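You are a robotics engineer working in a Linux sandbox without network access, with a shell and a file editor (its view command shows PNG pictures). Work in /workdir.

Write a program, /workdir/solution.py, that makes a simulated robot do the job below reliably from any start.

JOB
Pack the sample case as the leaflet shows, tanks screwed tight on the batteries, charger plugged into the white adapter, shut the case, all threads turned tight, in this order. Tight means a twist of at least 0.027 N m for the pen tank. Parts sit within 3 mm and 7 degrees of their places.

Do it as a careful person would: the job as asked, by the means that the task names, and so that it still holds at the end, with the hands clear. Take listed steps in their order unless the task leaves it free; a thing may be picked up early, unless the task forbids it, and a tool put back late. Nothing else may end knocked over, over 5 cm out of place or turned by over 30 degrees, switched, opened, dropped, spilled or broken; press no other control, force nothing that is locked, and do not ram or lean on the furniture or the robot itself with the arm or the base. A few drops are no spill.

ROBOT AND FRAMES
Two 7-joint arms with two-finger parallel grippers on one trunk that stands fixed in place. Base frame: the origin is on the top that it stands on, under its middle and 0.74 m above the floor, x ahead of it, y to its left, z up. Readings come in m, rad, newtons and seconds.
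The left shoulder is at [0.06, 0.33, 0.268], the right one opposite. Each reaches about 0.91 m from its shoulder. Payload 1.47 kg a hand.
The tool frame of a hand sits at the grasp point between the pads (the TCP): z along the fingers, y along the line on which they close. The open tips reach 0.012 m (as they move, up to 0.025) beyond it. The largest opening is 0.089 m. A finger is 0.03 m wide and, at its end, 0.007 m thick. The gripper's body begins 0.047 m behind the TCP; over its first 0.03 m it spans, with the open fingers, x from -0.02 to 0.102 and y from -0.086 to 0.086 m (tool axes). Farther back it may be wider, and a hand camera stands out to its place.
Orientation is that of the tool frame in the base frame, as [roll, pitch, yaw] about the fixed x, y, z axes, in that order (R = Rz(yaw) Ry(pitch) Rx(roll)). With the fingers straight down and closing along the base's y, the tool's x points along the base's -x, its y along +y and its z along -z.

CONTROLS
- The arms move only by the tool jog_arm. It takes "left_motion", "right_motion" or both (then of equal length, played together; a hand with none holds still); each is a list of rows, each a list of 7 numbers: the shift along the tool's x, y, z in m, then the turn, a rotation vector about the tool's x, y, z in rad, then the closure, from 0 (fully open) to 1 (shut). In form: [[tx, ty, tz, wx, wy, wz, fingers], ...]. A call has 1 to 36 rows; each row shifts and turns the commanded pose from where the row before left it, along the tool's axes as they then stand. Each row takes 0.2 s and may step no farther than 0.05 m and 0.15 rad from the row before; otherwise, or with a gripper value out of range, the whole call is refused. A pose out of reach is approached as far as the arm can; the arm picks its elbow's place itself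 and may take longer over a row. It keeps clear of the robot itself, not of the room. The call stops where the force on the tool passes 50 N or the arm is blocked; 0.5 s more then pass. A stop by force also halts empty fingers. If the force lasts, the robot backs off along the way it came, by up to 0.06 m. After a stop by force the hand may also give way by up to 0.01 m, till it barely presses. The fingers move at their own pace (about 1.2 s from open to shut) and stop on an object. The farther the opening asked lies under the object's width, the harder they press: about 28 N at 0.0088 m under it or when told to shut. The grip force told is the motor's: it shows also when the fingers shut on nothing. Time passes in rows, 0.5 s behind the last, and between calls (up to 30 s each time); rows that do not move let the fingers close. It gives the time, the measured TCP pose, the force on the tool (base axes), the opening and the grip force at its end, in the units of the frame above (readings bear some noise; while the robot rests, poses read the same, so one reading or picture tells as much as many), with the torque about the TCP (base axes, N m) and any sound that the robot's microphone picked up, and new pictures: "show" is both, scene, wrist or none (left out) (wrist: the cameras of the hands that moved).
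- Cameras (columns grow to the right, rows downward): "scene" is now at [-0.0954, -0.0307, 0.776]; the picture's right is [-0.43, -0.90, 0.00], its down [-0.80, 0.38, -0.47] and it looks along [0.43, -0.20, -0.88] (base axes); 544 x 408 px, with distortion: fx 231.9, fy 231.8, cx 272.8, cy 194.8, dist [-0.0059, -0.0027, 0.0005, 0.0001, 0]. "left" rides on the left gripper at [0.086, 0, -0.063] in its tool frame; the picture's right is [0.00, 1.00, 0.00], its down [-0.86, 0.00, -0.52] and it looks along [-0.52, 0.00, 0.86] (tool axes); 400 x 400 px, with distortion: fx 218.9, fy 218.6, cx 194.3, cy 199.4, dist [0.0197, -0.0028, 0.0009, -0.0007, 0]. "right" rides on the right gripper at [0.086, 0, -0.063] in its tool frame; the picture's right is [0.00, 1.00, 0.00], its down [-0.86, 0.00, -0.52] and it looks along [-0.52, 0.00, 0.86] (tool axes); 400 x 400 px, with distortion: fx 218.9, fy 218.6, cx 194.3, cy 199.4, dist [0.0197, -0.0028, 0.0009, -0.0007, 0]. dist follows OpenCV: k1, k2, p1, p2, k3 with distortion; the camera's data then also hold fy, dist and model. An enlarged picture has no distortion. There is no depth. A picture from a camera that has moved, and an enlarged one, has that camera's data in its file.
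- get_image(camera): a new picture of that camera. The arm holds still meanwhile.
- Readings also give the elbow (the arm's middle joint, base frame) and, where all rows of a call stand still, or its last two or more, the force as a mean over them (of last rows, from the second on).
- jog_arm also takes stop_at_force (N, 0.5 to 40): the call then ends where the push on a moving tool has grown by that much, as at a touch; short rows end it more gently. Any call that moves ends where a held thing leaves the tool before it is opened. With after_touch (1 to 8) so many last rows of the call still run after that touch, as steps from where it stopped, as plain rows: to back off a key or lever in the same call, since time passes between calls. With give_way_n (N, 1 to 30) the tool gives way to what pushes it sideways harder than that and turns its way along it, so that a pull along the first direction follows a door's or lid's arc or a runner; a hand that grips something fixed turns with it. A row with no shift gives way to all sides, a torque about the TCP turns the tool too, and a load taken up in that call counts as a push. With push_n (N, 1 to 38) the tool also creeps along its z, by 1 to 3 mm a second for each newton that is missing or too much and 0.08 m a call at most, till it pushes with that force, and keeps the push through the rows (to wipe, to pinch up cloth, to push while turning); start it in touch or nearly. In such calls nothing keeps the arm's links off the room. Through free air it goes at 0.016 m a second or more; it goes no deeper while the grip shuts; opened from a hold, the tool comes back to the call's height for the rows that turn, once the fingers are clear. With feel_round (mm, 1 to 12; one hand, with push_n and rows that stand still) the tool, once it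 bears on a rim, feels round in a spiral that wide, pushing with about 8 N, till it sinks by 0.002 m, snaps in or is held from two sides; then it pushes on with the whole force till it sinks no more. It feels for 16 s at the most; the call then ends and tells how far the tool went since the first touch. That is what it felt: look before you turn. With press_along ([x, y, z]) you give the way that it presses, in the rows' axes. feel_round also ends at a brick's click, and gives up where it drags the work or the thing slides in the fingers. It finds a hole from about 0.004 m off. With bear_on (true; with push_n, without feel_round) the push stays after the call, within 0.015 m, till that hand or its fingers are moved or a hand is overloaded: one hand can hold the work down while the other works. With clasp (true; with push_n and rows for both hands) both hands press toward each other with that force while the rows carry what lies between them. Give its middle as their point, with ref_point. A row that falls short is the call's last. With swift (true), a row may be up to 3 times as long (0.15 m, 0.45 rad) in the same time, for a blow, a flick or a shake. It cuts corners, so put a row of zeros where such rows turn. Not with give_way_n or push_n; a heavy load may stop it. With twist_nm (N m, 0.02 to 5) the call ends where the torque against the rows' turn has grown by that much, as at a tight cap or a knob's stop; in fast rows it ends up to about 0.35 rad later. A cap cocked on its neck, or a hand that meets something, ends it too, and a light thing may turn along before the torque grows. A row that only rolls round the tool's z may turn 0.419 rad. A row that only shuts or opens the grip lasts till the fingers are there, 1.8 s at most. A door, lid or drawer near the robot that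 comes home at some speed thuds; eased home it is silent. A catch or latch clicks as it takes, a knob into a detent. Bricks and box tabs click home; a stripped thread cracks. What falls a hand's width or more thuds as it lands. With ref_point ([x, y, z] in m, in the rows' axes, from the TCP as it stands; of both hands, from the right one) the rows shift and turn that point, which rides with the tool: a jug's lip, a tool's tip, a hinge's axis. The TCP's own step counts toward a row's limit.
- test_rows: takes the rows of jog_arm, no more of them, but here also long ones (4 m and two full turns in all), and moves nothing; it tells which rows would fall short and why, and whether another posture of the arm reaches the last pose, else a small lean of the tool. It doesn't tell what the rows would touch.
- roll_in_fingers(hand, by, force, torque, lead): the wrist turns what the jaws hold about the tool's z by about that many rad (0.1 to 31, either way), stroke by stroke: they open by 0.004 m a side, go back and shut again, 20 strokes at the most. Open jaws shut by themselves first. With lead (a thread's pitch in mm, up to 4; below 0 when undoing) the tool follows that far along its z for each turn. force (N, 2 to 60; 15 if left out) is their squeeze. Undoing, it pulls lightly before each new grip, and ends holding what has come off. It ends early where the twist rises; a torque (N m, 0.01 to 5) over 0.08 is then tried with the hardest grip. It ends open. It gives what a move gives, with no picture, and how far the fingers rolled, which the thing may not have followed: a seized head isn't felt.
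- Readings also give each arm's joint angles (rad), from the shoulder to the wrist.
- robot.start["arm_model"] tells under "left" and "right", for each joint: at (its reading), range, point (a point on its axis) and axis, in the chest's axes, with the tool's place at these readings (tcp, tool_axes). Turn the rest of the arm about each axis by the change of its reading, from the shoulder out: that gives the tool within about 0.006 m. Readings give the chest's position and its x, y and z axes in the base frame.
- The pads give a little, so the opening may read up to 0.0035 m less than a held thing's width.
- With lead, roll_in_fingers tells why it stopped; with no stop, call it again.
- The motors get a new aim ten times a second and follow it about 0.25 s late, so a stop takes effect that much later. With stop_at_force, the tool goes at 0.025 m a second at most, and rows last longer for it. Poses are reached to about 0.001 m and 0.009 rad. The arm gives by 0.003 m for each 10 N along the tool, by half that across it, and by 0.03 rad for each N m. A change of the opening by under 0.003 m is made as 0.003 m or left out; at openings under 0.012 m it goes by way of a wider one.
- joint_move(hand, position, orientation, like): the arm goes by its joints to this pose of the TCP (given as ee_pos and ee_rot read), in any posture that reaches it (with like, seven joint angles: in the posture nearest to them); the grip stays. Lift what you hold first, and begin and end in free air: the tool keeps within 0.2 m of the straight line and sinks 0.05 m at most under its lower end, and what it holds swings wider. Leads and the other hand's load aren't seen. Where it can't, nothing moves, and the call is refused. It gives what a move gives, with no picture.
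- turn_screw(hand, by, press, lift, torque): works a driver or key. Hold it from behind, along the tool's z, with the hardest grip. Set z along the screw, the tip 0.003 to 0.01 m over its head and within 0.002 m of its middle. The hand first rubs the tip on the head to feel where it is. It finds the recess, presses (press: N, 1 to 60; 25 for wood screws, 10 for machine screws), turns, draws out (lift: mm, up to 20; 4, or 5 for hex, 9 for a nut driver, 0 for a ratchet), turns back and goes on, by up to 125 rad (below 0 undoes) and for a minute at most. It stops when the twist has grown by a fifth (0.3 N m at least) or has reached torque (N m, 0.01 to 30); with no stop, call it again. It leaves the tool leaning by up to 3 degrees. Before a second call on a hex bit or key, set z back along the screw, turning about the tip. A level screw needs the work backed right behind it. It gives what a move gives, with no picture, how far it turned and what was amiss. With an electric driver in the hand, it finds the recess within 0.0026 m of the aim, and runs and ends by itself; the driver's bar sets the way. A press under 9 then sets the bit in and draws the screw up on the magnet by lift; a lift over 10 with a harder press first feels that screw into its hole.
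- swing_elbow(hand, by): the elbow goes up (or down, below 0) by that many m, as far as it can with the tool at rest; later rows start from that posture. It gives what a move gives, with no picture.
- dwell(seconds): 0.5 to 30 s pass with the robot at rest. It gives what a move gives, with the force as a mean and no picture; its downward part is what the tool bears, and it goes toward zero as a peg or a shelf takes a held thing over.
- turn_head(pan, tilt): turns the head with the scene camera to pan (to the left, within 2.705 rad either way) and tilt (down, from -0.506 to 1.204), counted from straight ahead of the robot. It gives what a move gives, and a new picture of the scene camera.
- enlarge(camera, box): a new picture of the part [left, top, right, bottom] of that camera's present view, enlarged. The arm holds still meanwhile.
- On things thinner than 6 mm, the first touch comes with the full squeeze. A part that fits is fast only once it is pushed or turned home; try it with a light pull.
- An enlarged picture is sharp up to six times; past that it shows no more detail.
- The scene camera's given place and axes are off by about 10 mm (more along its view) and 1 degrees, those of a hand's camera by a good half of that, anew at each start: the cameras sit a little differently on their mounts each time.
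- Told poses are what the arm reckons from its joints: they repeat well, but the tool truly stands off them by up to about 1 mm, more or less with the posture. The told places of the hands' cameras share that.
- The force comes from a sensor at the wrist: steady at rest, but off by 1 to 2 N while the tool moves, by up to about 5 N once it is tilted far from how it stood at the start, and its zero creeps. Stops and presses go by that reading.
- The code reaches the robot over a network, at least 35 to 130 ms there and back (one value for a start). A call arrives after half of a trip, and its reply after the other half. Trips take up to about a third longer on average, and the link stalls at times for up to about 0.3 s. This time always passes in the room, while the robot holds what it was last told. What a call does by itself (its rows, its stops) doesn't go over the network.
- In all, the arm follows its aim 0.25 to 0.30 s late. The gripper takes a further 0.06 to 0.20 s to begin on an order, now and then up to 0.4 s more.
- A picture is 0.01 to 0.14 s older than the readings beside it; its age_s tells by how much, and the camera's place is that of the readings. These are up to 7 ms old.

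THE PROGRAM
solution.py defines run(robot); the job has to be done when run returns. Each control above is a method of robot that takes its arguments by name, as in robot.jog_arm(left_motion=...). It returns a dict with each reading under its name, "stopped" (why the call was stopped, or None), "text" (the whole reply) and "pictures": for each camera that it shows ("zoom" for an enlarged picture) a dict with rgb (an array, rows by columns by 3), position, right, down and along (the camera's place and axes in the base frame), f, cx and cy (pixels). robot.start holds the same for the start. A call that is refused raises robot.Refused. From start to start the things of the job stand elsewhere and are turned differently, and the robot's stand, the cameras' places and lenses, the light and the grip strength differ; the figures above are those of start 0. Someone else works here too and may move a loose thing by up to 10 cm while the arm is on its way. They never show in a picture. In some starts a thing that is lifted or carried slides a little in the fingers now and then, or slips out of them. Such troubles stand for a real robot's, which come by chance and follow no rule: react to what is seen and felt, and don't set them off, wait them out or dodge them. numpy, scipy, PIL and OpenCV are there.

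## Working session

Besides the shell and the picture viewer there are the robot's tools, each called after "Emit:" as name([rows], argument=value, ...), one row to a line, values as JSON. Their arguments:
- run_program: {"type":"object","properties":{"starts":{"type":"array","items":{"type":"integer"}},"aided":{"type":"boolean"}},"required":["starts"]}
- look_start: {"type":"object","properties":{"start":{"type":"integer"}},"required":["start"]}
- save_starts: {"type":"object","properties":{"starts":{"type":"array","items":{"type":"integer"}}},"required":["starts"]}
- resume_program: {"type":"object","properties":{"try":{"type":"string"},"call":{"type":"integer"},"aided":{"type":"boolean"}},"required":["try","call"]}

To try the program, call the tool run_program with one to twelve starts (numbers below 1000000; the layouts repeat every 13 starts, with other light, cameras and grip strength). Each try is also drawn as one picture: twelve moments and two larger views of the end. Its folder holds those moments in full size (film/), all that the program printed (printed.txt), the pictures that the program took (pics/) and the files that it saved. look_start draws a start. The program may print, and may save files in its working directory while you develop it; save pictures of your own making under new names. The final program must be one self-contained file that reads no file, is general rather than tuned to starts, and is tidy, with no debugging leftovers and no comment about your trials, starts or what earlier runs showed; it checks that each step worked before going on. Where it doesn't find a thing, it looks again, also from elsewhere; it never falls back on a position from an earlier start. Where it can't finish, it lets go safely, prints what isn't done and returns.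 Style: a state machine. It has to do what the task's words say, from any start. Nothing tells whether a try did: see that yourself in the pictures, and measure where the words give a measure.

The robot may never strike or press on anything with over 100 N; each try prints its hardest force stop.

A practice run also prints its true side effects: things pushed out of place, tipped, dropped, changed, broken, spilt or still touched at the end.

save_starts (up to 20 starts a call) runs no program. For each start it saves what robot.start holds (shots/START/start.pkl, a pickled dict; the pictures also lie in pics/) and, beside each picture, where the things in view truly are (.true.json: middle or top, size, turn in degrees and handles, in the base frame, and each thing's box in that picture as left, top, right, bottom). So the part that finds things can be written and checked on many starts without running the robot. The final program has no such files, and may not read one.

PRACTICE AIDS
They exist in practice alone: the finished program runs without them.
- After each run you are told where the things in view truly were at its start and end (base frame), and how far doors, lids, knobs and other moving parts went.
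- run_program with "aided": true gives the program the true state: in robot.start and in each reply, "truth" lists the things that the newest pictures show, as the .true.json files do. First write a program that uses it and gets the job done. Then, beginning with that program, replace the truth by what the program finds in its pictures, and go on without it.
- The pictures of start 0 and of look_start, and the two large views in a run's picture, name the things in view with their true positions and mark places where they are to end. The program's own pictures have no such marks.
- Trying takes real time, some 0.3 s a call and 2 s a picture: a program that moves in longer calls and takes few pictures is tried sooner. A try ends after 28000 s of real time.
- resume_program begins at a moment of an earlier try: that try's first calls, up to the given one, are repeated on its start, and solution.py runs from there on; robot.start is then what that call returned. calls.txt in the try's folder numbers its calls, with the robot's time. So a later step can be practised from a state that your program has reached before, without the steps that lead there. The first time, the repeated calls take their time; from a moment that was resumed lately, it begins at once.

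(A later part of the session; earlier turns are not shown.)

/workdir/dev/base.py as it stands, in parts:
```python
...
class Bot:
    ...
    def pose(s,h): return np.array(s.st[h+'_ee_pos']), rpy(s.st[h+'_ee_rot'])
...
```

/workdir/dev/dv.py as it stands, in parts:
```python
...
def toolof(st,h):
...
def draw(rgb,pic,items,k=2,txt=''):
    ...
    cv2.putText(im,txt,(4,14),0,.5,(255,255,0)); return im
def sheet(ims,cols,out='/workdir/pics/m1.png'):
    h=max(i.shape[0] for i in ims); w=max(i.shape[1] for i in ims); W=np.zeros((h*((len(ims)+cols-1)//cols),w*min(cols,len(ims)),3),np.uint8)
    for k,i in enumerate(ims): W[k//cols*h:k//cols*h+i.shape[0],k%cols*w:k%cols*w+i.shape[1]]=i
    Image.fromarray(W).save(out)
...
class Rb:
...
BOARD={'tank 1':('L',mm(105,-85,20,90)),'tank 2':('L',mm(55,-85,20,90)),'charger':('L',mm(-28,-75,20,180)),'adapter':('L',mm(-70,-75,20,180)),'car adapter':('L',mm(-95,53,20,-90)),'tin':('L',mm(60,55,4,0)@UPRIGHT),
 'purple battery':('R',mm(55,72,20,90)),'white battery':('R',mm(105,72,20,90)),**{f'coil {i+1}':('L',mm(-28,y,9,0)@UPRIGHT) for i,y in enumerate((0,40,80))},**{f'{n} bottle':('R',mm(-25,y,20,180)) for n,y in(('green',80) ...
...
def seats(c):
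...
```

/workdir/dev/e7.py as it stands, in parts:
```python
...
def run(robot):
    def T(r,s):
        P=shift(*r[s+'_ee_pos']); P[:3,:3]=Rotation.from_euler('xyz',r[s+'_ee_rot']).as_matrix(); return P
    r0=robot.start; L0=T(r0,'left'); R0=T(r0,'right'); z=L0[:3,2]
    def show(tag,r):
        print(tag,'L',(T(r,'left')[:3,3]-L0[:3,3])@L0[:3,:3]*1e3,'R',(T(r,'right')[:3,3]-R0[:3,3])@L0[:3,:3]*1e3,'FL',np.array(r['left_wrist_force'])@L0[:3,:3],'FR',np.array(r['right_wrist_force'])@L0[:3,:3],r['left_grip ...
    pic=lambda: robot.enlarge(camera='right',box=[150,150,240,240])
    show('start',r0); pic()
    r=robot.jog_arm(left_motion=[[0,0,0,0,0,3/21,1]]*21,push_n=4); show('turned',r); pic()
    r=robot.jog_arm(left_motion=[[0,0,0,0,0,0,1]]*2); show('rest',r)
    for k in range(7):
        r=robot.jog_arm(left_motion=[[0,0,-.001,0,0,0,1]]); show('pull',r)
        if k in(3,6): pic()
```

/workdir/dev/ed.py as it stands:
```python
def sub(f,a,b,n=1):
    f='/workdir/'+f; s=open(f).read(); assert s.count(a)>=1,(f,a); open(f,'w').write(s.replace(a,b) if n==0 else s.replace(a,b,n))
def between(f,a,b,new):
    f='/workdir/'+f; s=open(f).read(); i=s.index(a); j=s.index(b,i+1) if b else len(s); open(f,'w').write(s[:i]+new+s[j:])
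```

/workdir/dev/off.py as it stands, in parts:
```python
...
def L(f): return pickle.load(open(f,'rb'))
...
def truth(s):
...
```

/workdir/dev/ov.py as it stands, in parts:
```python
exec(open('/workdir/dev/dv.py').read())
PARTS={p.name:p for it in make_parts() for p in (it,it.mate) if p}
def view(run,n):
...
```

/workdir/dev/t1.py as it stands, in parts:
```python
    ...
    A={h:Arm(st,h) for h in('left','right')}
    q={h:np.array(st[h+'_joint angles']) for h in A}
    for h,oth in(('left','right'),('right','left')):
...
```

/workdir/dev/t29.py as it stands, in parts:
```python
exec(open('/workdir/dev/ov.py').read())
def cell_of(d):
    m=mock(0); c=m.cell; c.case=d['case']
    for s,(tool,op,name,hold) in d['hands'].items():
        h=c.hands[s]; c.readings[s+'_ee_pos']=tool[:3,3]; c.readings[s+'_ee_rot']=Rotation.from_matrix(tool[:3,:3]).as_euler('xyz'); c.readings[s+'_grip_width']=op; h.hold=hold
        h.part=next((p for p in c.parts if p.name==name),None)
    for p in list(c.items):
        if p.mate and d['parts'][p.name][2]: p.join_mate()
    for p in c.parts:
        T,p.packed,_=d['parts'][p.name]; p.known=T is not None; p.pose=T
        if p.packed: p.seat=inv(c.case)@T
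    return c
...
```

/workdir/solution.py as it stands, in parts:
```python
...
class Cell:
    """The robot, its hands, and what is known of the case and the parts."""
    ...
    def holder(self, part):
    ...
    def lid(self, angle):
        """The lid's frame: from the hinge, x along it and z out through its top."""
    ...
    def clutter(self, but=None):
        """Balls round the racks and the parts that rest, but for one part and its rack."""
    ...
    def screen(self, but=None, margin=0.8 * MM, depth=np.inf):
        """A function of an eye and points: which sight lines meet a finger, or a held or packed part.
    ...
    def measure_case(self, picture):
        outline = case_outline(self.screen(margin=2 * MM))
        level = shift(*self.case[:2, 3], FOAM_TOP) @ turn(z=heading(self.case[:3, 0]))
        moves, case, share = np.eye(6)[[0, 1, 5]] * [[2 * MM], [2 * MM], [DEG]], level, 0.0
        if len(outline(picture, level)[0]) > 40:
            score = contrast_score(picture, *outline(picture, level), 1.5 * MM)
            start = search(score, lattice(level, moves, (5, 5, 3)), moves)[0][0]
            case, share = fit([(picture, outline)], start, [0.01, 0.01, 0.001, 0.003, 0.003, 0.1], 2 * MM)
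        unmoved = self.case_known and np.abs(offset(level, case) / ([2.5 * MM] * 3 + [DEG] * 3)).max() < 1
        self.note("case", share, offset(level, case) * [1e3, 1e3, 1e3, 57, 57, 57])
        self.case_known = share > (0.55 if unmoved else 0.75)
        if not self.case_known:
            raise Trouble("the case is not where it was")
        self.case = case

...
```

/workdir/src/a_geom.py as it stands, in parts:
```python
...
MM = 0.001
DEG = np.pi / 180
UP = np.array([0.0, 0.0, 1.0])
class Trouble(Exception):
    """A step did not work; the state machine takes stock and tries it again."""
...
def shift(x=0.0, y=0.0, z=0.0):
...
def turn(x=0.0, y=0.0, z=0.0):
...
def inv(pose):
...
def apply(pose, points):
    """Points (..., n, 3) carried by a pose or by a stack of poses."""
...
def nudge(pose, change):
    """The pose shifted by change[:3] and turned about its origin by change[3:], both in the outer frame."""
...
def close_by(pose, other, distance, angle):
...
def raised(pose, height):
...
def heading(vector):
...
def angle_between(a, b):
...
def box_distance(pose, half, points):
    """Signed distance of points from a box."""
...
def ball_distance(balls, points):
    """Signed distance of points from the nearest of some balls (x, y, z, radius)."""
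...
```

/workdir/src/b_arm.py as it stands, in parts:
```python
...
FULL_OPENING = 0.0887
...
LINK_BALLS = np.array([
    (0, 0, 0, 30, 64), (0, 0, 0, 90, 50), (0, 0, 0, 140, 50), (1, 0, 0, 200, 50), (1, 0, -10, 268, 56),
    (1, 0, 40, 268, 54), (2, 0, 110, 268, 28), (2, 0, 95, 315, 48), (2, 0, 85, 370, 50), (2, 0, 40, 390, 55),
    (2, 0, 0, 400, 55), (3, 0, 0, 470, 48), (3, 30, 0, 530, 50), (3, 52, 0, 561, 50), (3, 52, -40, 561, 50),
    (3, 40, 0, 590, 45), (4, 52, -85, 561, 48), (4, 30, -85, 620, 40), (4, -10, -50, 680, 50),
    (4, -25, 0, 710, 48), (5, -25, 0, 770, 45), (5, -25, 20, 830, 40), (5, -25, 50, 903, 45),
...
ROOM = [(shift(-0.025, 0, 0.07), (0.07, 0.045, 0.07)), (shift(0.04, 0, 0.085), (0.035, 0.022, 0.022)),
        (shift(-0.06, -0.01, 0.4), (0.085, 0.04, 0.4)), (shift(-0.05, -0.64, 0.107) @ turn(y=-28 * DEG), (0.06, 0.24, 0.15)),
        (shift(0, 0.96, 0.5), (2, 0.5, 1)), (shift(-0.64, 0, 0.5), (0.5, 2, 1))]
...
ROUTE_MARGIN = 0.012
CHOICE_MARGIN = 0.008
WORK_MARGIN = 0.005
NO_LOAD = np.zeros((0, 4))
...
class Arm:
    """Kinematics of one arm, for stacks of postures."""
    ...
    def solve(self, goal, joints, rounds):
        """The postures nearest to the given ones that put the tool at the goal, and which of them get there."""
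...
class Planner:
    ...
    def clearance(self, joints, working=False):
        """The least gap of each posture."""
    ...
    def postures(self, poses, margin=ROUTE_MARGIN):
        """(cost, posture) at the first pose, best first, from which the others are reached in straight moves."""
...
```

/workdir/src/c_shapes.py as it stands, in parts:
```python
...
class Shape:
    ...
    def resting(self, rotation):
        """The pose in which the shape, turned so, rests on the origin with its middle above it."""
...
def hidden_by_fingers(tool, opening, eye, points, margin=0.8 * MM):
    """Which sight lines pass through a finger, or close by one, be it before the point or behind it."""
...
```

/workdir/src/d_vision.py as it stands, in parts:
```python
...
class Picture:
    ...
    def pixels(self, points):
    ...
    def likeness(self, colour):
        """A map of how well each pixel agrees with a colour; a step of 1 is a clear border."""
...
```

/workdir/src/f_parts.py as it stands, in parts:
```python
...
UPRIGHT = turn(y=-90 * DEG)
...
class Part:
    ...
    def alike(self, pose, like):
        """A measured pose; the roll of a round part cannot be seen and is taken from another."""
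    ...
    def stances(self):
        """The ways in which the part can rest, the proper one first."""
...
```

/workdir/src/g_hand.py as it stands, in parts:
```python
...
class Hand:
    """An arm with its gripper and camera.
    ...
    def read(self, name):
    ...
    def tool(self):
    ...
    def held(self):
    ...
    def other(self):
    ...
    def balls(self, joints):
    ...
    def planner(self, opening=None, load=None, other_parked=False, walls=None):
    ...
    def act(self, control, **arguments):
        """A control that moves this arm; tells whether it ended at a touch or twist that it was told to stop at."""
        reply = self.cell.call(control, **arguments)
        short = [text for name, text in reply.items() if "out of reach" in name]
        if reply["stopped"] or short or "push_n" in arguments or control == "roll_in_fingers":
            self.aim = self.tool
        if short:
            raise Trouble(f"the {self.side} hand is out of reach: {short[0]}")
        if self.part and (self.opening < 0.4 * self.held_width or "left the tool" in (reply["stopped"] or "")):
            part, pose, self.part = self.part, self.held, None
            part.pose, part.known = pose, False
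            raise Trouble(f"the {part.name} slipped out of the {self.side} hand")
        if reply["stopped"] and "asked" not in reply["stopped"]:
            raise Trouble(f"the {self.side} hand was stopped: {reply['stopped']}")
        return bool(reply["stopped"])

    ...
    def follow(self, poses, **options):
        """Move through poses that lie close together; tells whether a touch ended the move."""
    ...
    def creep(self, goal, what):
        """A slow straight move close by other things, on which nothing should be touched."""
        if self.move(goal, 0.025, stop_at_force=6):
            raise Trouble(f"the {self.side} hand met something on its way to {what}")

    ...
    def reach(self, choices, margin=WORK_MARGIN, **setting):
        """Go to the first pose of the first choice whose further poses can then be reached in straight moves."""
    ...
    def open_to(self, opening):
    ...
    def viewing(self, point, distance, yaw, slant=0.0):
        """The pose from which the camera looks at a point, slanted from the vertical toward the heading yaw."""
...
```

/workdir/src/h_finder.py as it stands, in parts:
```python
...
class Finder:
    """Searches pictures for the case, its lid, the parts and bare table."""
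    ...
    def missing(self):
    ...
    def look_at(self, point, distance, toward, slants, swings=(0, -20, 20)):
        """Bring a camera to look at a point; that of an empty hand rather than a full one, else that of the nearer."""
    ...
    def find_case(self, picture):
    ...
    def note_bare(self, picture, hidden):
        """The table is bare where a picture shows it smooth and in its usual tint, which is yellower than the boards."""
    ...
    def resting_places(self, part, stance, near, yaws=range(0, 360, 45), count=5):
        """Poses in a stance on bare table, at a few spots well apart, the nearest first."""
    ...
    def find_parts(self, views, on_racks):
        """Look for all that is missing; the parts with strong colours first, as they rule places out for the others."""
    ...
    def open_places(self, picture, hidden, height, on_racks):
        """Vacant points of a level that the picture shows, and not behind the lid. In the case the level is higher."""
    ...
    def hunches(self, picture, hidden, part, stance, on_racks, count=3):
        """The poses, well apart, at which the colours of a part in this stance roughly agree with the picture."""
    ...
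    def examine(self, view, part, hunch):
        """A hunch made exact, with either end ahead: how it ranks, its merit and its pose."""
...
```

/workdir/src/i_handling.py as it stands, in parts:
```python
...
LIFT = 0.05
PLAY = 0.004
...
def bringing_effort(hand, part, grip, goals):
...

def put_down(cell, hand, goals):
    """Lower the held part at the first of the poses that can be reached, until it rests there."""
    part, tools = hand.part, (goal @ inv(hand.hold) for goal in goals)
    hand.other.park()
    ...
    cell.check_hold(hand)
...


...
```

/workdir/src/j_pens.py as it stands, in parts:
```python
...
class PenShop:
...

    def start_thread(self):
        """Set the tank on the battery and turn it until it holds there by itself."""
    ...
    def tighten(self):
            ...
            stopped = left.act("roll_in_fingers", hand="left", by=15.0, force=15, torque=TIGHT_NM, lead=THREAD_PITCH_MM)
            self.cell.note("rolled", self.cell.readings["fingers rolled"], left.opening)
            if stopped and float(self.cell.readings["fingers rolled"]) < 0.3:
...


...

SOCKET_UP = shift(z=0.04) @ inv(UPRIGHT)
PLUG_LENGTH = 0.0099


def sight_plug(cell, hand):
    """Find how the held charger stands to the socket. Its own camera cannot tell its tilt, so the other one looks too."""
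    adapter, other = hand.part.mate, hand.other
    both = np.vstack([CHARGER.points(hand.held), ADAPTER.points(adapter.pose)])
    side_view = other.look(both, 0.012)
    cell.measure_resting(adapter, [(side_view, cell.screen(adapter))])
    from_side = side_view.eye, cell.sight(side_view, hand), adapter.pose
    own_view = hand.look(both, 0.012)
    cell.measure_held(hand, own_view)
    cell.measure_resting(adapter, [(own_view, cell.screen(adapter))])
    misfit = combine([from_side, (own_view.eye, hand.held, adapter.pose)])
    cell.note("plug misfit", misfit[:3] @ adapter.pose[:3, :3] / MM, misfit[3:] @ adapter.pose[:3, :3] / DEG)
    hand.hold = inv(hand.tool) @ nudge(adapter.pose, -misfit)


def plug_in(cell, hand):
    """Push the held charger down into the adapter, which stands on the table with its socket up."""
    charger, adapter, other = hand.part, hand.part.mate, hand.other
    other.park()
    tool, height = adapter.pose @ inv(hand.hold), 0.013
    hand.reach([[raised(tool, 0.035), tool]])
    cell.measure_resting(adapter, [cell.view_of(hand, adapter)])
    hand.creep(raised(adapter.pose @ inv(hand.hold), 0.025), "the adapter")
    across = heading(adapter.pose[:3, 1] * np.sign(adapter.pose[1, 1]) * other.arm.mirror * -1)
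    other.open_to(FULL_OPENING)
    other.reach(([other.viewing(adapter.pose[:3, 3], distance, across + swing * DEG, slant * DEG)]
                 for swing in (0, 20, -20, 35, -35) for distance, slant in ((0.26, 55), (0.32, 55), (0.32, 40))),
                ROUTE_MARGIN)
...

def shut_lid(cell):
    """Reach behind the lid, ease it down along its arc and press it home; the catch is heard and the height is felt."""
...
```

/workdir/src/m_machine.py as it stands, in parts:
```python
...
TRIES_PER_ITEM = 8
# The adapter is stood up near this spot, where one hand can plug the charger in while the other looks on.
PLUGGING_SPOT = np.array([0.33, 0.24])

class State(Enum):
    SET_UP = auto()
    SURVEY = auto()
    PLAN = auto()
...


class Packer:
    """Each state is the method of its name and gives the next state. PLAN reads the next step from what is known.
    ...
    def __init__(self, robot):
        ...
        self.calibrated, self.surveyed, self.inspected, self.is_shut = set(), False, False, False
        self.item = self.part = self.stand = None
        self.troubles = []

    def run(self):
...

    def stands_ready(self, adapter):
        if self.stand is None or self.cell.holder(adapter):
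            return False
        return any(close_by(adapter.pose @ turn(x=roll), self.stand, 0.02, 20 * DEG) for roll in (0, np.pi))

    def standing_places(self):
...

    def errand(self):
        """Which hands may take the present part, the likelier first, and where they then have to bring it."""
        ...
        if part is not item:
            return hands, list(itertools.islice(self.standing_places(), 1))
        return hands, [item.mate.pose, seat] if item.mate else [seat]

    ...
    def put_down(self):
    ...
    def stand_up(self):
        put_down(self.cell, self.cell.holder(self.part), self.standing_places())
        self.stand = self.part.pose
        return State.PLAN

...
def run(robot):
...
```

```bash
cd /workdir && cat > dev/sim.py <<'E'
# offline kinematic mock: python3 dev/sim.py LAYOUTS [drop=NAME seed=N v=1]
exec(open('/workdir/dev/dv.py').read())
import traceback
OPT=dict(a.split('=') for a in sys.argv[1:] if '=' in a); V=int(OPT.get('v',0)); W={}
class Pic:
    def __init__(s,h): s.eye=(h.tool@h.mount)[:3,3]
class Fake:
    class Refused(Exception): pass
    def __init__(s,n):
        s.start=L(f'/workdir/shots/{n}/start.pkl'); s.arm={k:Arm(s.start,k) for k in('left','right')}; s.q={k:np.array(s.start[k+'_joint angles']) for k in s.arm}; s.w={k:FULL_OPENING for k in s.arm}; s.n=0; s.tools={k:toolof(s.start,k) for k in s.arm}
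    def reply(s,k,**x):
        s.n+=1; T=s.tools[k]; h=W['m'].cell.hands[k]
        if h.part and h.part.name==OPT.get('drop','').replace('_',' ') and not W['dropped'] and T[2,3]>.07 and W['R'].random()<.35:
            p=h.part; R=W['R']; st=p.stances(); st=st[int(OPT['st'])] if 'st' in OPT else st[R.integers(len(st))]
            for _ in range(99):
                at=T[:3,3]*(1,1,0)+np.r_[R.normal(0,.04,2),0]; at[2]=.026*(box_distance(W['case'],(.09,.126,1),at)<0)
                P=shift(*at)@turn(z=R.uniform(-np.pi,np.pi))@p.shape.resting(st); c=p.shape.balls(P)
                if (ball_distance(W['m'].cell.clutter(p),c[:,:3])>c[:,3]+.004).all() and .12<at[0]<.43 and apply(inv(W['case']),at)[0]>-.07 or abs(apply(inv(W['case']),at)[1])>.17 and .12<at[0]<.43 and (ball_distance(W['m'].cell.clutter(p),c[:,:3])>c[:,3]+.004).all(): break
            W['true'][p]=P; W['dropped']=True; s.w[k]=0.; W['log'].append('DROP(%.2f %.2f %.2f x=%s)'%(*at,P[:3,0].round(1)))
        return {k+'_ee_pos':T[:3,3].copy(),k+'_ee_rot':Rotation.from_matrix(T[:3,:3]).as_euler('xyz'),k+'_joint angles':s.q[k],k+'_grip_width':s.w[k],'stopped':None,**x}
    def jog_arm(s,**a):
        k='left' if 'left_motion' in a else 'right'; h=W['m'].cell.hands[k]; x={}
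        for r in a[k+'_motion']:
            assert np.linalg.norm(r[:3])<=.05 and np.linalg.norm(r[3:6])<=.15,r
            s.tools[k]=s.tools[k]@nudge(np.eye(4),np.array(r[:6])); q,ok=s.arm[k].solve(s.tools[k],s.q[k][None],6); s.q[k]=q[0]
            if not ok[0]: x['out of reach']='mock'; s.tools[k]=s.arm[k].tool(q[0]); break
            s.w[k]=FULL_OPENING*(1-r[6]) if r[6]<1 else W.pop('width',s.w[k] if h.part else 0.)
        g=h.planner(walls=ROOM if W['state']=='shut' else None).clearance(s.q[k][None],True)[0]
        if g<W['gap'][0]: W['gap']=(g,W['state'],W['m'].part and W['m'].part.name)
        return s.reply(k,**x)
    def joint_move(s,hand,position,orientation,like):
        s.q[hand]=np.array(like); s.tools[hand]=toolof({'_ee_pos':position,'_ee_rot':orientation},''); W['moves']+=1; return s.reply(hand)
    def roll_in_fingers(s,hand,**a): return {**s.reply(hand),'stopped':'asked','fingers rolled':0.}
Cell.note=lambda self,*a: V and a[0] in('pick','detour','lid') and print('   ',*a)
Hand.look=lambda h,*a: Pic(h); Hand.overview=lambda h: Pic(h); Hand.calibrate=lambda h:0
Cell.measure_case=Cell.measure_held=lambda *a:0; Cell.sight=lambda c,p,h: h.held; check_seat=lambda *a:0
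def _mr(c,p,*a):
    p.known=close_by(p.pose@shift(*p.shape.middle),p.alike(W['true'][p],p.pose)@shift(*p.shape.middle),.012,9)
    if not p.known: raise Trouble(p.name+' not where it was')
Cell.measure_resting=_mr
def _fc(f,p): f.cell.case=W['case']; f.cell.case_known=True; seats(f.cell)
def _fp(f,views,on_racks):
    for p in f.missing():
        p.pose,p.known,p.level_known=W['true'][p],True,on_racks
        if on_racks: f.cell.racks[p]=p.shape.balls(raised(p.pose,-.01))
def _nb(f,*a):
    o=W['o']; f.bare=(box_distance(o['L'],(.125,.11,1),f.table)>.005)&(box_distance(o['R'],(.125,.11,1),f.table)>.005)&(box_distance(o['case']@shift(-.03),(.12,.126,1),f.table)>.005)&(f.table[:,0]<.45)&(f.table[:,0]>.13)
def _fl(f):
    f.look_at(apply(f.cell.lid(75*DEG),(.12,0,0)),.28,heading(f.cell.case[:3,0]),(25,35)); f.cell.lid_angle=W['lid']
Finder.find_case,Finder.find_parts,Finder.note_bare,Finder.find_lid=_fc,_fp,_nb,_fl
_g=Hand.grasp
def _grasp(h,p,T,w): W['width']=w-MM; _g(h,p,T,w)
Hand.grasp=_grasp
_r=Hand.release
def _rel(h,g): W['true'][h.part]=h.held; _r(h,g)
Hand.release=_rel
_mv=Hand.move
def _move(h,goal,speed=.1,**o):
    by=sys._getframe(1).f_code.co_name; f=o.get('stop_at_force'); back={'put_down':8,'place':1,'shut_lid':6}.get(by) if f else None
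    if by=='plug_in' and f and f>10: h.cell.sounds.append('snap'); back=14
    if by=='shut_lid' and f: h.cell.sounds.append('click')
    if by=='start_thread':
        if f: _mv(h,shift(*.004*h.held[:3,0])@goal); return True
        h.cell.readings['right_wrist_force']=np.array(h.cell.readings['right_wrist_force'])+2*h.held[:3,0]
    if back: _mv(h,raised(goal,back*MM)); return True
    return _mv(h,goal,speed,**o)
Hand.move=_move
def _wrap(name):
    f=getattr(Packer,name)
    def g(self):
        W['state']=name; t=time.time()
        if V: print(name.upper(),self.part and self.part.name)
        try: return f(self)
        except Trouble as e: W['log'].append(f'{name}!{e}'); raise
        except Exception: traceback.print_exc(); raise
        finally:
            if name=='pick':
                h=self.cell.holder(self.part); W['log'].append(self.part.name[:3]+':'+(h.side[0] if h else '-')+('*' if h and h.set_down else ''))
            if name=='put_down': W['log'].append('down')
            if time.time()-t>15: W['log'].append('[%s %.0fs]'%(name,time.time()-t))
    setattr(Packer,name,g)
for _s in State:
    if _s.name not in('PLAN','END'): _wrap(_s.name.lower())
import io,contextlib
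for s in [int(a) for a in sys.argv[1:] if '=' not in a]:
    t0=time.time(); r=Fake(s%13); m=Packer(r); o=truth(s); W.update(m=m,o=o,case=o['case'],lid=(84 if s%13==8 else 99)*DEG,log=[],gap=(1,),moves=0,dropped=False,R=np.random.default_rng(s+100*int(OPT.get('seed',0))),true={p:o[BOARD[p.name][0]]@BOARD[p.name][1] for p in m.cell.parts})
    with contextlib.redirect_stdout(sys.stdout if V else io.StringIO()): m.run()
    log=W['log']
    if 'drop' in OPT:
        k=next((i for i,x in enumerate(log) if x.startswith('DROP')),0); log=[x for i,x in enumerate(log) if i>=k and (i<k+7 or '!' in x)]
    print(s,'OK' if m.is_shut else 'FAIL',' '.join(log),'| gap %.0f %s'%(W['gap'][0]*1e3,W['gap'][1:]),'calls',r.n,'moves',W['moves'],'%.0fs'%(time.time()-t0),flush=True)
E
python3 dev/sim.py 3 v=1
```

```text
SET_UP None
SURVEY None
FIND_LID None
PICK tank 1
    pick tank 1 right 0 1.6115456191588193
HAND_OVER tank 1
PICK white battery
    pick white battery right 0 2.280083580753671
START_THREAD white battery
TIGHTEN white battery
PLACE white battery
PICK tank 2
    pick tank 2 right 0 1.1026423377523265
HAND_OVER tank 2
PICK purple battery
    pick purple battery right 0 2.729540732802958
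START_THREAD purple battery
TIGHTEN purple battery
PLACE purple battery
PICK car adapter
    pick car adapter right 0 3.284626560327917
PLACE car adapter
PICK white adapter
    pick white adapter left 1 2.4874197169430596
STAND_UP white adapter
PICK charger
    pick charger left 0 2.8944045306425275
PLUG_IN charger
PLACE charger
PICK red bottle
    pick red bottle right 0 3.238556800672521
PLACE red bottle
PICK yellow bottle
    pick yellow bottle right 0 3.1222611040453385
PLACE yellow bottle
PICK green bottle
    pick green bottle right 0 2.850872374961443
PLACE green bottle
PICK brown bottle
    pick brown bottle right 0 2.447548086303658
PLACE brown bottle
PICK tin
    pick tin left 0 1.9146865041756125
PLACE tin
PICK coil 1
    pick coil 1 left 1 2.2080989671980302
PLACE coil 1
PICK coil 2
    pick coil 2 left 1 2.430483212194189
PLACE coil 2
PICK coil 3
    pick coil 3 right 0 2.4658480846598407
PLACE coil 3
INSPECT coil 3
SHUT coil 3
    lid right [0.0641 0.1    0.0491] 1.3877787807814457e-14 ['click'] [-0.      9.8298  6.8829]
FINISH coil 3
The case is packed and shut.
3 OK tan:r whi:r tan:r pur:r car:r whi:l cha:l red:r yel:r gre:r bro:r tin:l coi:l coi:l coi:r | gap 12 ('place', 'charger') calls 412 moves 180 10s
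```

```bash
cd /workdir && (python3 dev/sim.py 0 1 2 4 5 6 > /tmp/a.txt 2>&1 & python3 dev/sim.py 7 8 9 10 11 12 > /tmp/b.txt 2>&1; wait); cat /tmp/a.txt /tmp/b.txt | cut -c1-420
```

```text
0 OK tan:r whi:r tan:r pur:r car:r whi:r* down whi:l cha:l red:r yel:r gre:r bro:r tin:l coi:l coi:l coi:r | gap 9 ('pick', 'white adapter') calls 424 moves 182 12s
1 OK tan:r whi:r tan:r pur:r car:r whi:l cha:l red:r yel:r gre:r bro:r tin:l coi:r coi:r coi:r | gap 12 ('place', 'charger') calls 395 moves 163 10s
2 FAIL tan:r whi:r tan:r pur:r car:r whi:l stand_up!the left hand finds no free posture stand_up!the left hand finds no free posture down whi:l stand_up!the left hand finds no free posture stand_up!the left hand finds no free posture down whi:l stand_up!the left hand finds no free posture stand_up!the left hand finds no free posture down whi:l stand_up!the left hand finds no free posture stand_up!the left hand finds 
4 OK tan:r whi:r tan:r pur:r car:r whi:l cha:l red:r yel:r gre:r bro:r tin:l coi:l coi:r coi:r | gap 12 ('place', 'charger') calls 398 moves 166 10s
5 OK tan:r whi:r tan:r pur:r car:r whi:l cha:l red:r yel:r gre:r bro:r tin:l coi:l coi:l coi:r | gap 12 ('place', 'charger') calls 391 moves 159 10s
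6 OK tan:r whi:r tan:r pur:r car:r whi:l cha:l red:r yel:r gre:r bro:r tin:l coi:l coi:r coi:r | gap 11 ('pick', 'green bottle') calls 392 moves 160 10s
7 OK tan:r whi:r tan:r pur:r car:r whi:l cha:l red:r yel:r gre:r bro:r tin:l coi:r coi:r coi:r | gap 12 ('place', 'charger') calls 398 moves 166 11s
8 OK tan:r whi:r tan:r pur:r car:l whi:l cha:l red:r yel:r gre:r bro:r tin:l coi:l coi:l coi:l | gap 9 ('place', 'charger') calls 379 moves 147 11s
9 OK tan:r whi:r tan:r pur:r car:r whi:l cha:l red:r yel:r gre:r bro:r tin:l coi:l coi:r coi:r | gap 12 ('place', 'charger') calls 410 moves 178 11s
10 OK tan:r whi:r tan:r pur:r car:r whi:l cha:l red:r yel:r gre:r bro:r tin:l coi:l coi:l coi:l | gap 10 ('pick', 'charger') calls 407 moves 175 10s
11 OK tan:r whi:r tan:r pur:r car:r* down car:r whi:l cha:l red:r yel:r gre:r bro:r tin:l coi:l coi:l coi:r | gap 12 ('place', 'charger') calls 402 moves 160 11s
12 OK tan:r whi:r tan:r pur:r car:r whi:l cha:l red:r yel:r gre:r bro:r tin:l coi:l coi:r coi:r | gap 12 ('place', 'charger') calls 399 moves 167 10s
```

```bash
cd /workdir && cat > dev/why.py <<'E'
exec(open('/workdir/dev/dv.py').read())
def why(pl,poses):
    f=pl.postures(poses,-.06)
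    if not f: return 'unreachable'
    J=np.array([j for _,j in f]); E,g=pl.follow(J,poses); k=g.argmax(); out=[]
    for q in (J[k],E[k]):
        c,r=pl.arm.balls(q[None],pl.tool_balls); c=c[0]; a,b=pl.pairs
        own=np.linalg.norm(c[a]-c[b],axis=1)-r[a]-r[b]; out.append((own.min(),'own%d-%d'%(a[own.argmin()],b[own.argmin()])))
        for n,d in [('wall%d'%i,box_distance(*w,c)) for i,w in enumerate(pl.walls)]+[('floor%d'%i,np.where(pl.tips,9,box_distance(*w,c))) for i,w in enumerate(pl.floors)]+[('things',np.where(pl.tips,9,ball_distance(pl.things,c)))]:
            d=np.where(pl.moving,d-r,9); out.append((d.min(),n+'/b%d'%(d.argmin()-len(LINK_BALLS))))
    return '%.0f '%(g[k]*1e3)+min(out)[1]
def mock(s):
    Rb.start=L(f'/workdir/shots/{s}/start.pkl'); m=Packer(Rb); c=m.cell; o=truth(s); c.case=o['case']; c.case_known=True; c.lid_angle=(84 if s%13==8 else 99)*DEG; seats(c)
    for p in c.parts: b,T=BOARD[p.name]; p.pose=o[b]@T; p.known=True; c.racks[p]=p.shape.balls(raised(p.pose,-.01))
    return m
def table(m,name,where,G=None):
    c=m.cell; p=next(p for p in c.parts if p.name==name); T=c.case@p.seat if where=='seat' else p.pose
    for h in m.hands:
        print('  ',name,where,h.side,[why(h.planner(g.width+2*PLAY,p.shape.balls(inv(g.pose)) if where=='seat' else NO_LOAD,True),[raised(T@g.pose,LIFT),T@g.pose]) for g in G or p.grips])
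if sys.argv[0].endswith('why.py'):
    for s in sys.argv[3:]: print(s); table(mock(int(s)),sys.argv[1],sys.argv[2])
E
sed -i '/m.finder.clear=/d' dev/dv.py; python3 dev/why.py charger seat 2 8 0 10; python3 dev/why.py "car adapter" rack 11 1;  python3 dev/why.py "white adapter" rack 0
```

```text
2
   charger seat left ['unreachable', 'unreachable']
   charger seat right ['21 floor1/b12', '18 floor1/b12']
8
   charger seat left ['21 floor1/b11', '18 floor1/b11']
   charger seat right ['21 floor1/b12', '18 floor1/b12']
0
   charger seat left ['21 floor1/b11', '18 floor1/b11']
   charger seat right ['21 floor1/b12', '18 floor1/b12']
10
   charger seat left ['21 floor1/b11', '18 floor1/b11']
   charger seat right ['21 floor1/b12', '18 floor1/b12']
11
   car adapter rack left ['-45 wall5/b-14', '-23 wall5/b-14', '-25 wall5/b-14', '5 wall4/b-14']
   car adapter rack right ['-2 wall2/b-7', '8 wall1/b9', '-1 wall1/b10', '8 wall1/b10']
1
   car adapter rack left ['unreachable', 'unreachable', 'unreachable', 'unreachable']
   car adapter rack right ['21 things/b12', '15 things/b-4', '21 things/b11', '15 things/b-4']
0
   white adapter rack left ['-20 wall6/b12', '-20 wall6/b12']
   white adapter rack right ['-20 wall6/b12', '-20 wall6/b12']
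```

```bash
cd /workdir && cat > /tmp/t.py <<'E'
exec(open('/workdir/dev/why.py').read())
m=mock(2); c=m.cell; f=m.finder; o=truth(2)
ch=c.items[3]; ad=ch.mate
for p in c.items[:3]: p.packed=True
for x,y in ((.33,.24),(.41,.15),(.41,.08),(.41,0),(.41,-.07),(.3,-.06),(.36,-.06),(.41,-.4),(.2,-.41),(.25,-.75)):
    out=''
    for yaw in range(-180,180,45):
        T=shift(x,y)@turn(z=yaw*DEG)@ad.shape.resting(inv(UPRIGHT))
        e=min(bringing_effort(m.right,ch,g,[T]) for g in ch.grips); a=[min(bringing_effort(h,ad,g,[T]) for g in ad.grips) for h in m.hands]
        out+=' %4d:%s/%s'%(yaw,'%.1f'%e if e<9 else '---',''.join(s for s,v in zip('lr',a) if v<9).ljust(2))
    print(x,y,out)
table(m,'charger','rack'); table(m,'white adapter','rack')
E
python3 /tmp/t.py
```

```text
0.33 0.24  -180:0.9/r  -135:1.1/lr  -90:0.6/lr  -45:0.5/lr    0:---/lr   45:---/l    90:---/l   135:---/r 
0.41 0.15  -180:0.3/lr -135:1.0/lr  -90:0.5/lr  -45:0.4/lr    0:0.5/lr   45:---/l    90:---/l   135:0.2/lr
0.41 0.08  -180:1.0/lr -135:1.1/lr  -90:0.5/lr  -45:0.4/lr    0:0.4/lr   45:---/lr   90:0.2/lr  135:0.2/lr
0.41 0  -180:1.4/lr -135:1.6/lr  -90:1.0/lr  -45:0.4/lr    0:0.3/lr   45:0.3/lr   90:0.2/lr  135:0.2/lr
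0.41 -0.07  -180:---/   -135:1.8/lr  -90:1.0/lr  -45:0.4/lr    0:0.3/lr   45:0.3/lr   90:0.2/lr  135:0.7/lr
0.3 -0.06  -180:---/   -135:---/    -90:---/    -45:1.4/lr    0:0.9/lr   45:0.8/lr   90:1.5/lr  135:---/  
0.36 -0.06  -180:---/   -135:2.1/lr  -90:1.4/lr  -45:0.4/lr    0:0.3/lr   45:0.3/lr   90:0.3/lr  135:1.4/lr
0.41 -0.4  -180:1.2/r  -135:0.8/r   -90:0.5/r   -45:0.3/r     0:0.3/r    45:0.3/r    90:0.3/lr  135:1.7/lr
0.2 -0.41  -180:---/   -135:1.5/    -90:0.8/r   -45:0.7/r     0:0.3/r    45:1.5/lr   90:---/    135:---/  
0.25 -0.75  -180:0.5/r  -135:0.4/r   -90:0.3/r   -45:0.3/r     0:0.3/r    45:0.4/r    90:1.2/r   135:0.7/r 
   charger rack left ['5 wall6/b10', '7 wall6/b10']
   charger rack right ['5 wall6/b10', '7 wall6/b10']
   white adapter rack left ['7 wall6/b4', '8 wall6/b1']
   white adapter rack right ['7 wall6/b4', '8 wall6/b1']
```

```bash
cd /workdir && cat > /tmp/e3.py <<'E'
exec(open('/workdir/dev/ed.py').read())
sub('src/b_arm.py','CHOICE_MARGIN = 0.008\nWORK_MARGIN = 0.005','CHOICE_MARGIN = 0.006\nWORK_MARGIN = 0.002')
between('src/m_machine.py','    def stands_ready','    def errand','''    def stands_ready(self, adapter):
        return not self.cell.holder(adapter) and any(close_by(adapter.pose @ turn(x=roll), stand, 0.02, 20 * DEG)
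                                                     for stand in self.stands for roll in (0, np.pi))

''')
sub('src/m_machine.py','''            return hands, list(itertools.islice(self.standing_places(), 1))
''','''            self.stands = list(itertools.islice(standing_places(self.finder, item), 4))
            return hands, self.stands[:1]
''')
sub('src/m_machine.py','''        put_down(self.cell, self.cell.holder(self.part), self.standing_places())
        self.stand = self.part.pose
''','''        put_down(self.cell, self.cell.holder(self.part), self.stands)
''')
sub('src/m_machine.py','''        self.item = self.part = self.stand = None
        self.troubles = []''','''        self.item = self.part = None
        self.stands, self.troubles = [], []''')
between('src/m_machine.py','# The adapter is stood','\n\nclass State','')
sub('src/j_pens.py','''SOCKET_UP = shift(z=0.04) @ inv(UPRIGHT)
PLUG_LENGTH = 0.0099

''','''PLUG_LENGTH = 0.0099
PLUGGING_SPOT = np.array([0.33, 0.24])


def side_views(hand, socket):
    """The poses from which a hand's camera sees the standing adapter's narrow side."""
    across = heading(socket[:3, 1] * np.sign(socket[1, 1]) * -hand.arm.mirror)
    return [[hand.viewing(socket[:3, 3], distance, across + swing * DEG, slant * DEG)]
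            for swing in (0, 20, -20, 35, -35) for distance, slant in ((0.26, 55), (0.32, 55), (0.32, 40))]


def standing_places(finder, charger):
    """Poses of the adapter, socket up, at which one hand can plug the charger in while the other one looks on."""
    cell = finder.cell
    ways = [(hand, grip) for hand in cell.hands.values() for grip in charger.grips
            if np.isfinite(bringing_effort(hand, charger, grip, [cell.case @ charger.seat]))]
    for stand in finder.resting_places(charger.mate, inv(UPRIGHT), PLUGGING_SPOT, (-40, 0, 40), count=10):
        for hand, grip in ways:
            onlooker = hand.other.planner(FULL_OPENING, other_parked=True)
            if (bringing_effort(hand, charger, grip, [stand]) < 1.5
                    and any(onlooker.postures(poses) for poses in side_views(hand.other, stand))):
                yield stand
                break

''')
between('src/j_pens.py','    across = heading(adapter.pose[:3, 1]','    sight_plug(cell, hand)\n    socket','''    other.open_to(FULL_OPENING)
    other.reach(side_views(other, adapter.pose), ROUTE_MARGIN)
''')
E
python3 /tmp/e3.py;  (python3 dev/sim.py 0 1 2 3 4 5 6 > /tmp/a.txt 2>&1 & python3 dev/sim.py 7 8 9 10 11 12 > /tmp/b.txt 2>&1; wait); cat /tmp/a.txt /tmp/b.txt | cut -c1-420
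```

```text
0 OK tan:r whi:r tan:r pur:r car:r whi:r* down whi:l cha:l red:r yel:r gre:r bro:r tin:l coi:l coi:l coi:r | gap 9 ('pick', 'white adapter') calls 424 moves 182 12s
1 OK tan:r whi:r tan:r pur:r car:r whi:l cha:l red:r yel:r gre:r bro:r tin:l coi:r coi:r coi:r | gap 12 ('place', 'charger') calls 395 moves 163 11s
2 OK tan:r whi:r tan:r pur:r car:r whi:l cha:r red:r yel:r gre:r bro:r tin:r coi:l coi:r coi:r | gap 7 ('pick', 'charger') calls 423 moves 191 11s
3 OK tan:r whi:r tan:r pur:r car:r whi:l cha:l red:r yel:r gre:r bro:r tin:l coi:l coi:l coi:r | gap 12 ('place', 'charger') calls 412 moves 180 10s
4 OK tan:r whi:r tan:r pur:r car:r whi:l cha:l red:r yel:r gre:r bro:r tin:l coi:l coi:r coi:r | gap 12 ('place', 'charger') calls 398 moves 166 10s
5 OK tan:r whi:r tan:r pur:r car:r whi:l cha:l red:r yel:r gre:r bro:r tin:l coi:l coi:l coi:r | gap 12 ('place', 'charger') calls 391 moves 159 10s
6 OK tan:r whi:r tan:r pur:r car:r whi:l cha:l red:r yel:r gre:r bro:r tin:l coi:l coi:r coi:r | gap 11 ('pick', 'green bottle') calls 392 moves 160 10s
7 OK tan:r whi:r tan:r pur:r car:r whi:l cha:l red:r yel:r gre:r bro:r tin:l coi:r coi:r coi:r | gap 12 ('place', 'charger') calls 398 moves 166 11s
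8 OK tan:r whi:r tan:r pur:r car:l whi:l cha:l red:r yel:r gre:r bro:r tin:l coi:l coi:l coi:l | gap 9 ('place', 'charger') calls 379 moves 147 10s
9 OK tan:r whi:r tan:r pur:r car:r whi:l cha:l red:r yel:r gre:r bro:r tin:l coi:l coi:r coi:r | gap 12 ('place', 'charger') calls 410 moves 178 11s
10 OK tan:r whi:r tan:r pur:r car:r whi:l cha:l red:r yel:r gre:r bro:r tin:l coi:l coi:l coi:l | gap 10 ('pick', 'charger') calls 407 moves 175 10s
11 OK tan:r whi:r tan:r pur:r car:r whi:l cha:l red:r yel:r gre:r bro:r tin:l coi:l coi:l coi:r | gap 8 ('pick', 'car adapter') calls 390 moves 158 10s
12 OK tan:r whi:r tan:r pur:r car:r whi:l cha:l red:r yel:r gre:r bro:r tin:l coi:l coi:r coi:r | gap 12 ('place', 'charger') calls 399 moves 167 11s
```

```bash
cd /workdir && cat > dev/t34.py <<'E'
exec(open('/workdir/dev/ov.py').read())
ims=[]; run=sys.argv[1]; VS=[int(x) for x in os.environ.get('VS','7,8,9').split(',')]
for s in map(int,sys.argv[2:]):
    Rb.start=L(f'/workdir/shots/{s%13}/start.pkl'); m=Packer(Rb); c=m.cell; f=m.finder; N=[]; Cell.note=lambda self,*a: N.append(a); vs=[]; t0=time.time()
    for n in VS:
        d,p=view(f'{run}_start{s}',n)
        for k,(tool,op,name,hold) in d['hands'].items():
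            c.readings[k+'_ee_pos']=tool[:3,3]; c.readings[k+'_ee_rot']=Rotation.from_matrix(tool[:3,:3]).as_euler('xyz'); c.readings[k+'_grip_width']=op
        if not c.case_known: f.find_case(p)
        h=c.screen(margin=2*MM); f.note_bare(p,h); vs.append((p,h))
    f.find_parts(vs,os.environ.get('ANY') is None); o=truth(s); out=''; mer={a[1]:a[2] for a in N if a[0]=='find'}
    for p in c.parts:
        if not p.known: out+=' %s:MISSING%s'%(p.name,mer[p.name][:1]); continue
        T=min((o[b]@T for n,(b,T) in BOARD.items() if n==p.name or n[:4]==p.name[:4] and n[:4] in('tank','coil')),key=lambda T:np.linalg.norm(T[:3,3]-p.pose[:3,3]))
        e=np.linalg.norm(apply(T,p.shape.middle)-p.centre)*1e3; a=angle_between(T[:3,0],p.pose[:3,0])/DEG
        out+=' %s %.2f'%(p.name[:2],mer[p.name][0])+('(%.0fmm %.0f°)'%(e,a) if e>4 or a>5 else '')
    print(s,[a[1:3] for a in N if a[0]=='tags'][0] if os.environ.get('T') else '',out,'%.0fs'%(time.time()-t0),flush=True)
    im=np.repeat(f.bare.reshape(-1,80).T[::-1,::-1,None],3,2).astype(np.uint8)*160; ad=c.items[3].mate
    for r in f.resting_places(ad,inv(UPRIGHT),PLUGGING_SPOT,(0,),10): im[79-int(round((r[0,3]-.08)/.005)),im.shape[1]-1-int(round((r[1,3]+.88)/.005))]=(255,0,0)
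    ims.append(cv2.resize(im,None,fx=2,fy=2,interpolation=0))
sheet(ims,2,os.environ.get('O','/workdir/pics/m1.png'))
E
(T=1 python3 dev/t34.py 026 26 27 28 29 30 31 > /tmp/a.txt 2>&1 & O=pics/m2.png python3 dev/t34.py 026 32 33 34 36 37 38 > /tmp/b.txt 2>&1; wait); cat /tmp/a.txt /tmp/b.txt
```

```text
26 (array([0.942 , 0.9945, 0.9962, 0.9979], dtype=float32), array([0.    , 0.9012], dtype=float32))  wh 0.92 pu 0.82 ca 0.78 ch 0.78 re 0.85 ye 0.91 gr 0.81 br 0.83 ti 0.84 co 0.75 co 0.73 co 0.72 ta 0.81 ta 0.81 wh 0.97 26s
27 (array([0.    , 0.9844, 0.9963, 0.9964], dtype=float32), array([0.    , 0.6963], dtype=float32))  wh 0.90 pu 0.69 ca 0.84 ch 0.86 re 0.80 ye 0.83 gr 0.80 br 0.75 ti 0.81 co 0.75 co 0.68 co 0.62 ta 0.87 ta 0.86 wh 1.00 27s
28 (array([0.9854, 0.9932, 0.9961, 0.9991], dtype=float32), array([0.   , 0.899], dtype=float32))  wh 0.81 pu 0.76 ca 0.77 ch 0.62(534mm 172°) re 0.82 ye 0.87 gr 0.82 br 0.81 ti 0.83 co 0.73 co 0.69 co 0.64 ta 0.82 ta 0.79 wh 0.95 25s
29 (array([0.9827, 0.9874, 0.9933, 0.9992], dtype=float32), array([0.    , 0.8645], dtype=float32))  wh 0.89 pu 0.81 ca 0.74 charger:MISSING[0.3709] re 0.83 ye 0.91 gr 0.82 br 0.83 ti 0.83 co 0.75 co 0.74 co 0.74 ta 0.80 ta 0.77 wh 0.97 29s
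30 (array([0.9647, 0.9648, 0.9833, 0.9905], dtype=float32), array([0.    , 0.9527], dtype=float32))  wh 0.92 pu 0.84 ca 0.85 ch 0.81 re 0.79 ye 0.92 gr 0.76 br 0.81 ti 0.85 co 0.76 co 0.76 co 0.72 ta 0.87 ta 0.83 wh 0.98 28s
31 (array([0.9414, 0.9677, 0.9795, 0.9946], dtype=float32), array([0.  , 0.87], dtype=float32))  wh 0.84 pu 0.76 ca 0.73 ch 0.79 re 0.82 ye 0.89 gr 0.81 br 0.85 ti 0.79 co 0.74 co 0.68 co 0.62 ta 0.73 ta 0.72 wh 0.93 27s
32   wh 0.89 pu 0.82 ca 0.81 ch 0.76 re 0.80 ye 0.93 gr 0.75 br 0.83 ti 0.80 co 0.74 co 0.73 coil 3:MISSING[0.5417] ta 0.87 ta 0.87 wh 0.99 26s
33   wh 0.89 pu 0.79 ca 0.77 ch 0.81 re 0.82 ye 0.92 gr 0.80 br 0.80 ti 0.82 co 0.81 co 0.74 co 0.70 ta 0.88 ta 0.85 wh 1.00 28s
34   wh 0.91 pu 0.83 ca 0.83 charger:MISSING[0.4187] re 0.86 ye 0.91 gr 0.82 br 0.84 ti 0.85 co 0.79 co 0.78 co 0.77 ta 0.77 ta 0.75 wh 1.00 27s
36   wh 0.83 pu 0.78 ca 0.87 charger:MISSING[0.3926] re 0.83 ye 0.93 gr 0.78 br 0.84 ti 0.80 co 0.79 co 0.77 co 0.75 ta 0.78 ta 0.78 wh 0.95 26s
37   wh 0.86 pu 0.81 ca 0.71 ch 0.67 re 0.79 ye 0.90 gr 0.77 br 0.83 ti 0.77 co 0.74 co 0.63 co 0.60 ta 0.85 ta 0.80 wh 0.94 29s
38   wh 0.88 pu 0.63 ca 0.67 ch 0.68 re 0.72 ye 0.88 gr 0.70 br 0.74 ti 0.77 co 0.71 co 0.68 co 0.66 ta 0.81 ta 0.77 wh 0.97 28s
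```

View /workdir/pics/m1.png

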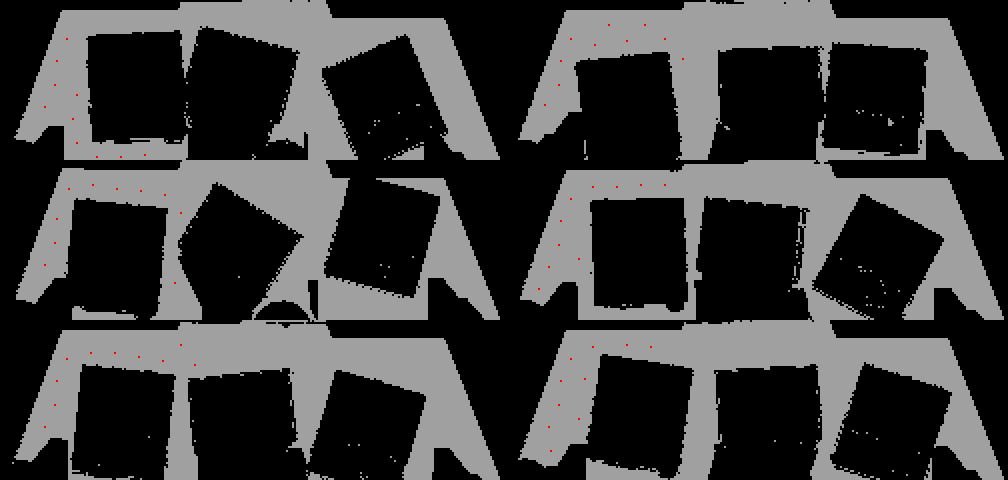

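```bash
cd /workdir && cat > /tmp/t.py <<'E'
exec(open('/workdir/dev/ov.py').read())
ims=[]
for s in (28,29,34):
    m=mock(s); c=m.cell; f=m.finder; c.lid_angle=None; part=c.items[3]; T=part.pose; part.known=False; c.items[3].mate.known=False
    d,p=view(f'026_start{s}',9); hid=lambda e,P: hidden_by_fingers(d['tool'],d['opening'],e,P,2*MM)
    st=raised(np.eye(4),.02)@shift(*-part.shape.middle)
    places=f.open_places(p,hid,.02,True); L_=p.likeness('black').astype(np.float32); blobs=cv2.GaussianBlur(L_,(0,0),4)-cv2.GaussianBlur(L_,(0,0),25)
    px=p.pixels(places+.007*UP).astype(int).clip(0,p.size-1); P=places[np.argsort(-blobs[px[:,1],px[:,0]])]
    print(s,'rank',np.argmin(np.linalg.norm(P-apply(T,part.shape.middle),axis=1)),len(P),[(h[:2,3].round(3),[round(x[1],2) for x in f.examine((p,hid),part,h)]) for h in f.hunches(p,hid,part,st,True,6)],T[:2,3])
    ims.append(draw(d['shot']['rgb'],p,[(P[:1500],(255,0,0))],.55))
sheet(ims,3)
E
python3 /tmp/t.py
```

```text
Traceback (most recent call last):
  File "/tmp/t.py", line 4, in <module>
    m=mock(s); c=m.cell; f=m.finder; c.lid_angle=None; part=c.items[3]; T=part.pose; part.known=False; c.items[3].mate.known=False
  File "<string>", line 32, in mock
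  File "<string>", line 7, in L
FileNotFoundError: [Errno 2] No such file or directory: '/workdir/shots/28/start.pkl'
```

View /workdir/pics/m1.png

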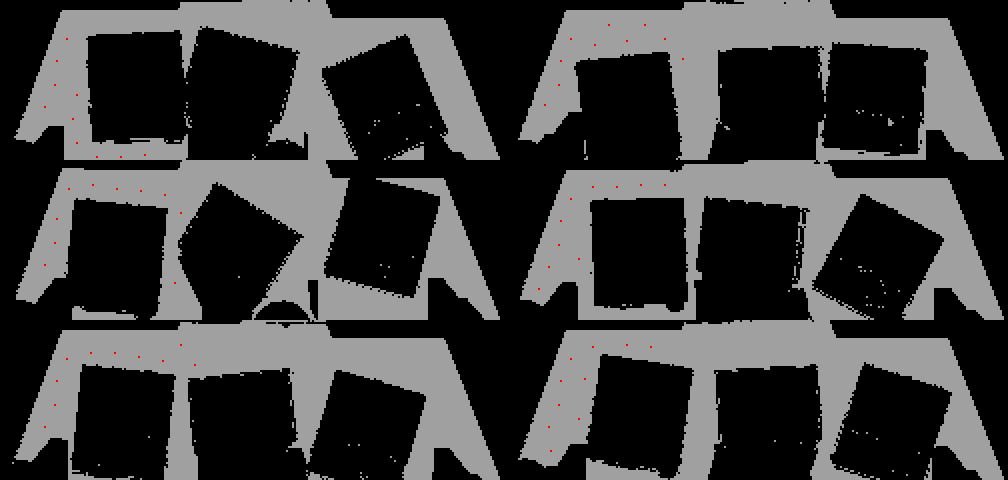

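```bash
cd /workdir && sed -i 's#shots/{s}/start#shots/{s%13}/start#' dev/dv.py dev/why.py && python3 /tmp/t.py
```

```text
28 rank 353 13487 [(array([0.201, 0.018]), [np.float64(0.39), np.float64(0.25)]), (array([0.154, 0.121]), []), (array([ 0.305, -0.073]), [np.float64(0.17), np.float64(0.16)]), (array([ 0.34 , -0.002]), []), (array([ 0.155, -0.007]), [np.float64(0.19), np.float64(0.15)]), (array([ 0.311, -0.106]), [np.float64(0.12), np.float64(0.12)])] [0.2031 0.0163]
29 rank 326 13964 [(array([ 0.225, -0.036]), [np.float64(0.37), np.float64(0.29)]), (array([ 0.217, -0.116]), [np.float64(0.2), np.float64(0.16)]), (array([0.162, 0.062]), [np.float64(0.21)]), (array([ 0.383, -0.115]), [np.float64(0.15), np.float64(0.1)]), (array([ 0.208, -0.125]), [np.float64(0.27), np.float64(0.15)]), (array([ 0.355, -0.13 ]), [np.float64(0.14), np.float64(0.17)])] [ 0.224  -0.0364]
34 rank 445 15666 [(array([ 0.283, -0.059]), [np.float64(0.42), np.float64(0.24)]), (array([ 0.306, -0.13 ]), [np.float64(0.19), np.float64(0.18)]), (array([ 0.255, -0.117]), [np.float64(0.15), np.float64(0.09)]), (array([ 0.326, -0.043]), [np.float64(0.21), np.float64(0.42)]), (array([ 0.204, -0.148]), [np.float64(0.13), np.float64(0.17)]), (array([ 0.261, -0.139]), [np.float64(0.16), np.float64(0.16)])] [ 0.286  -0.0596]
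```

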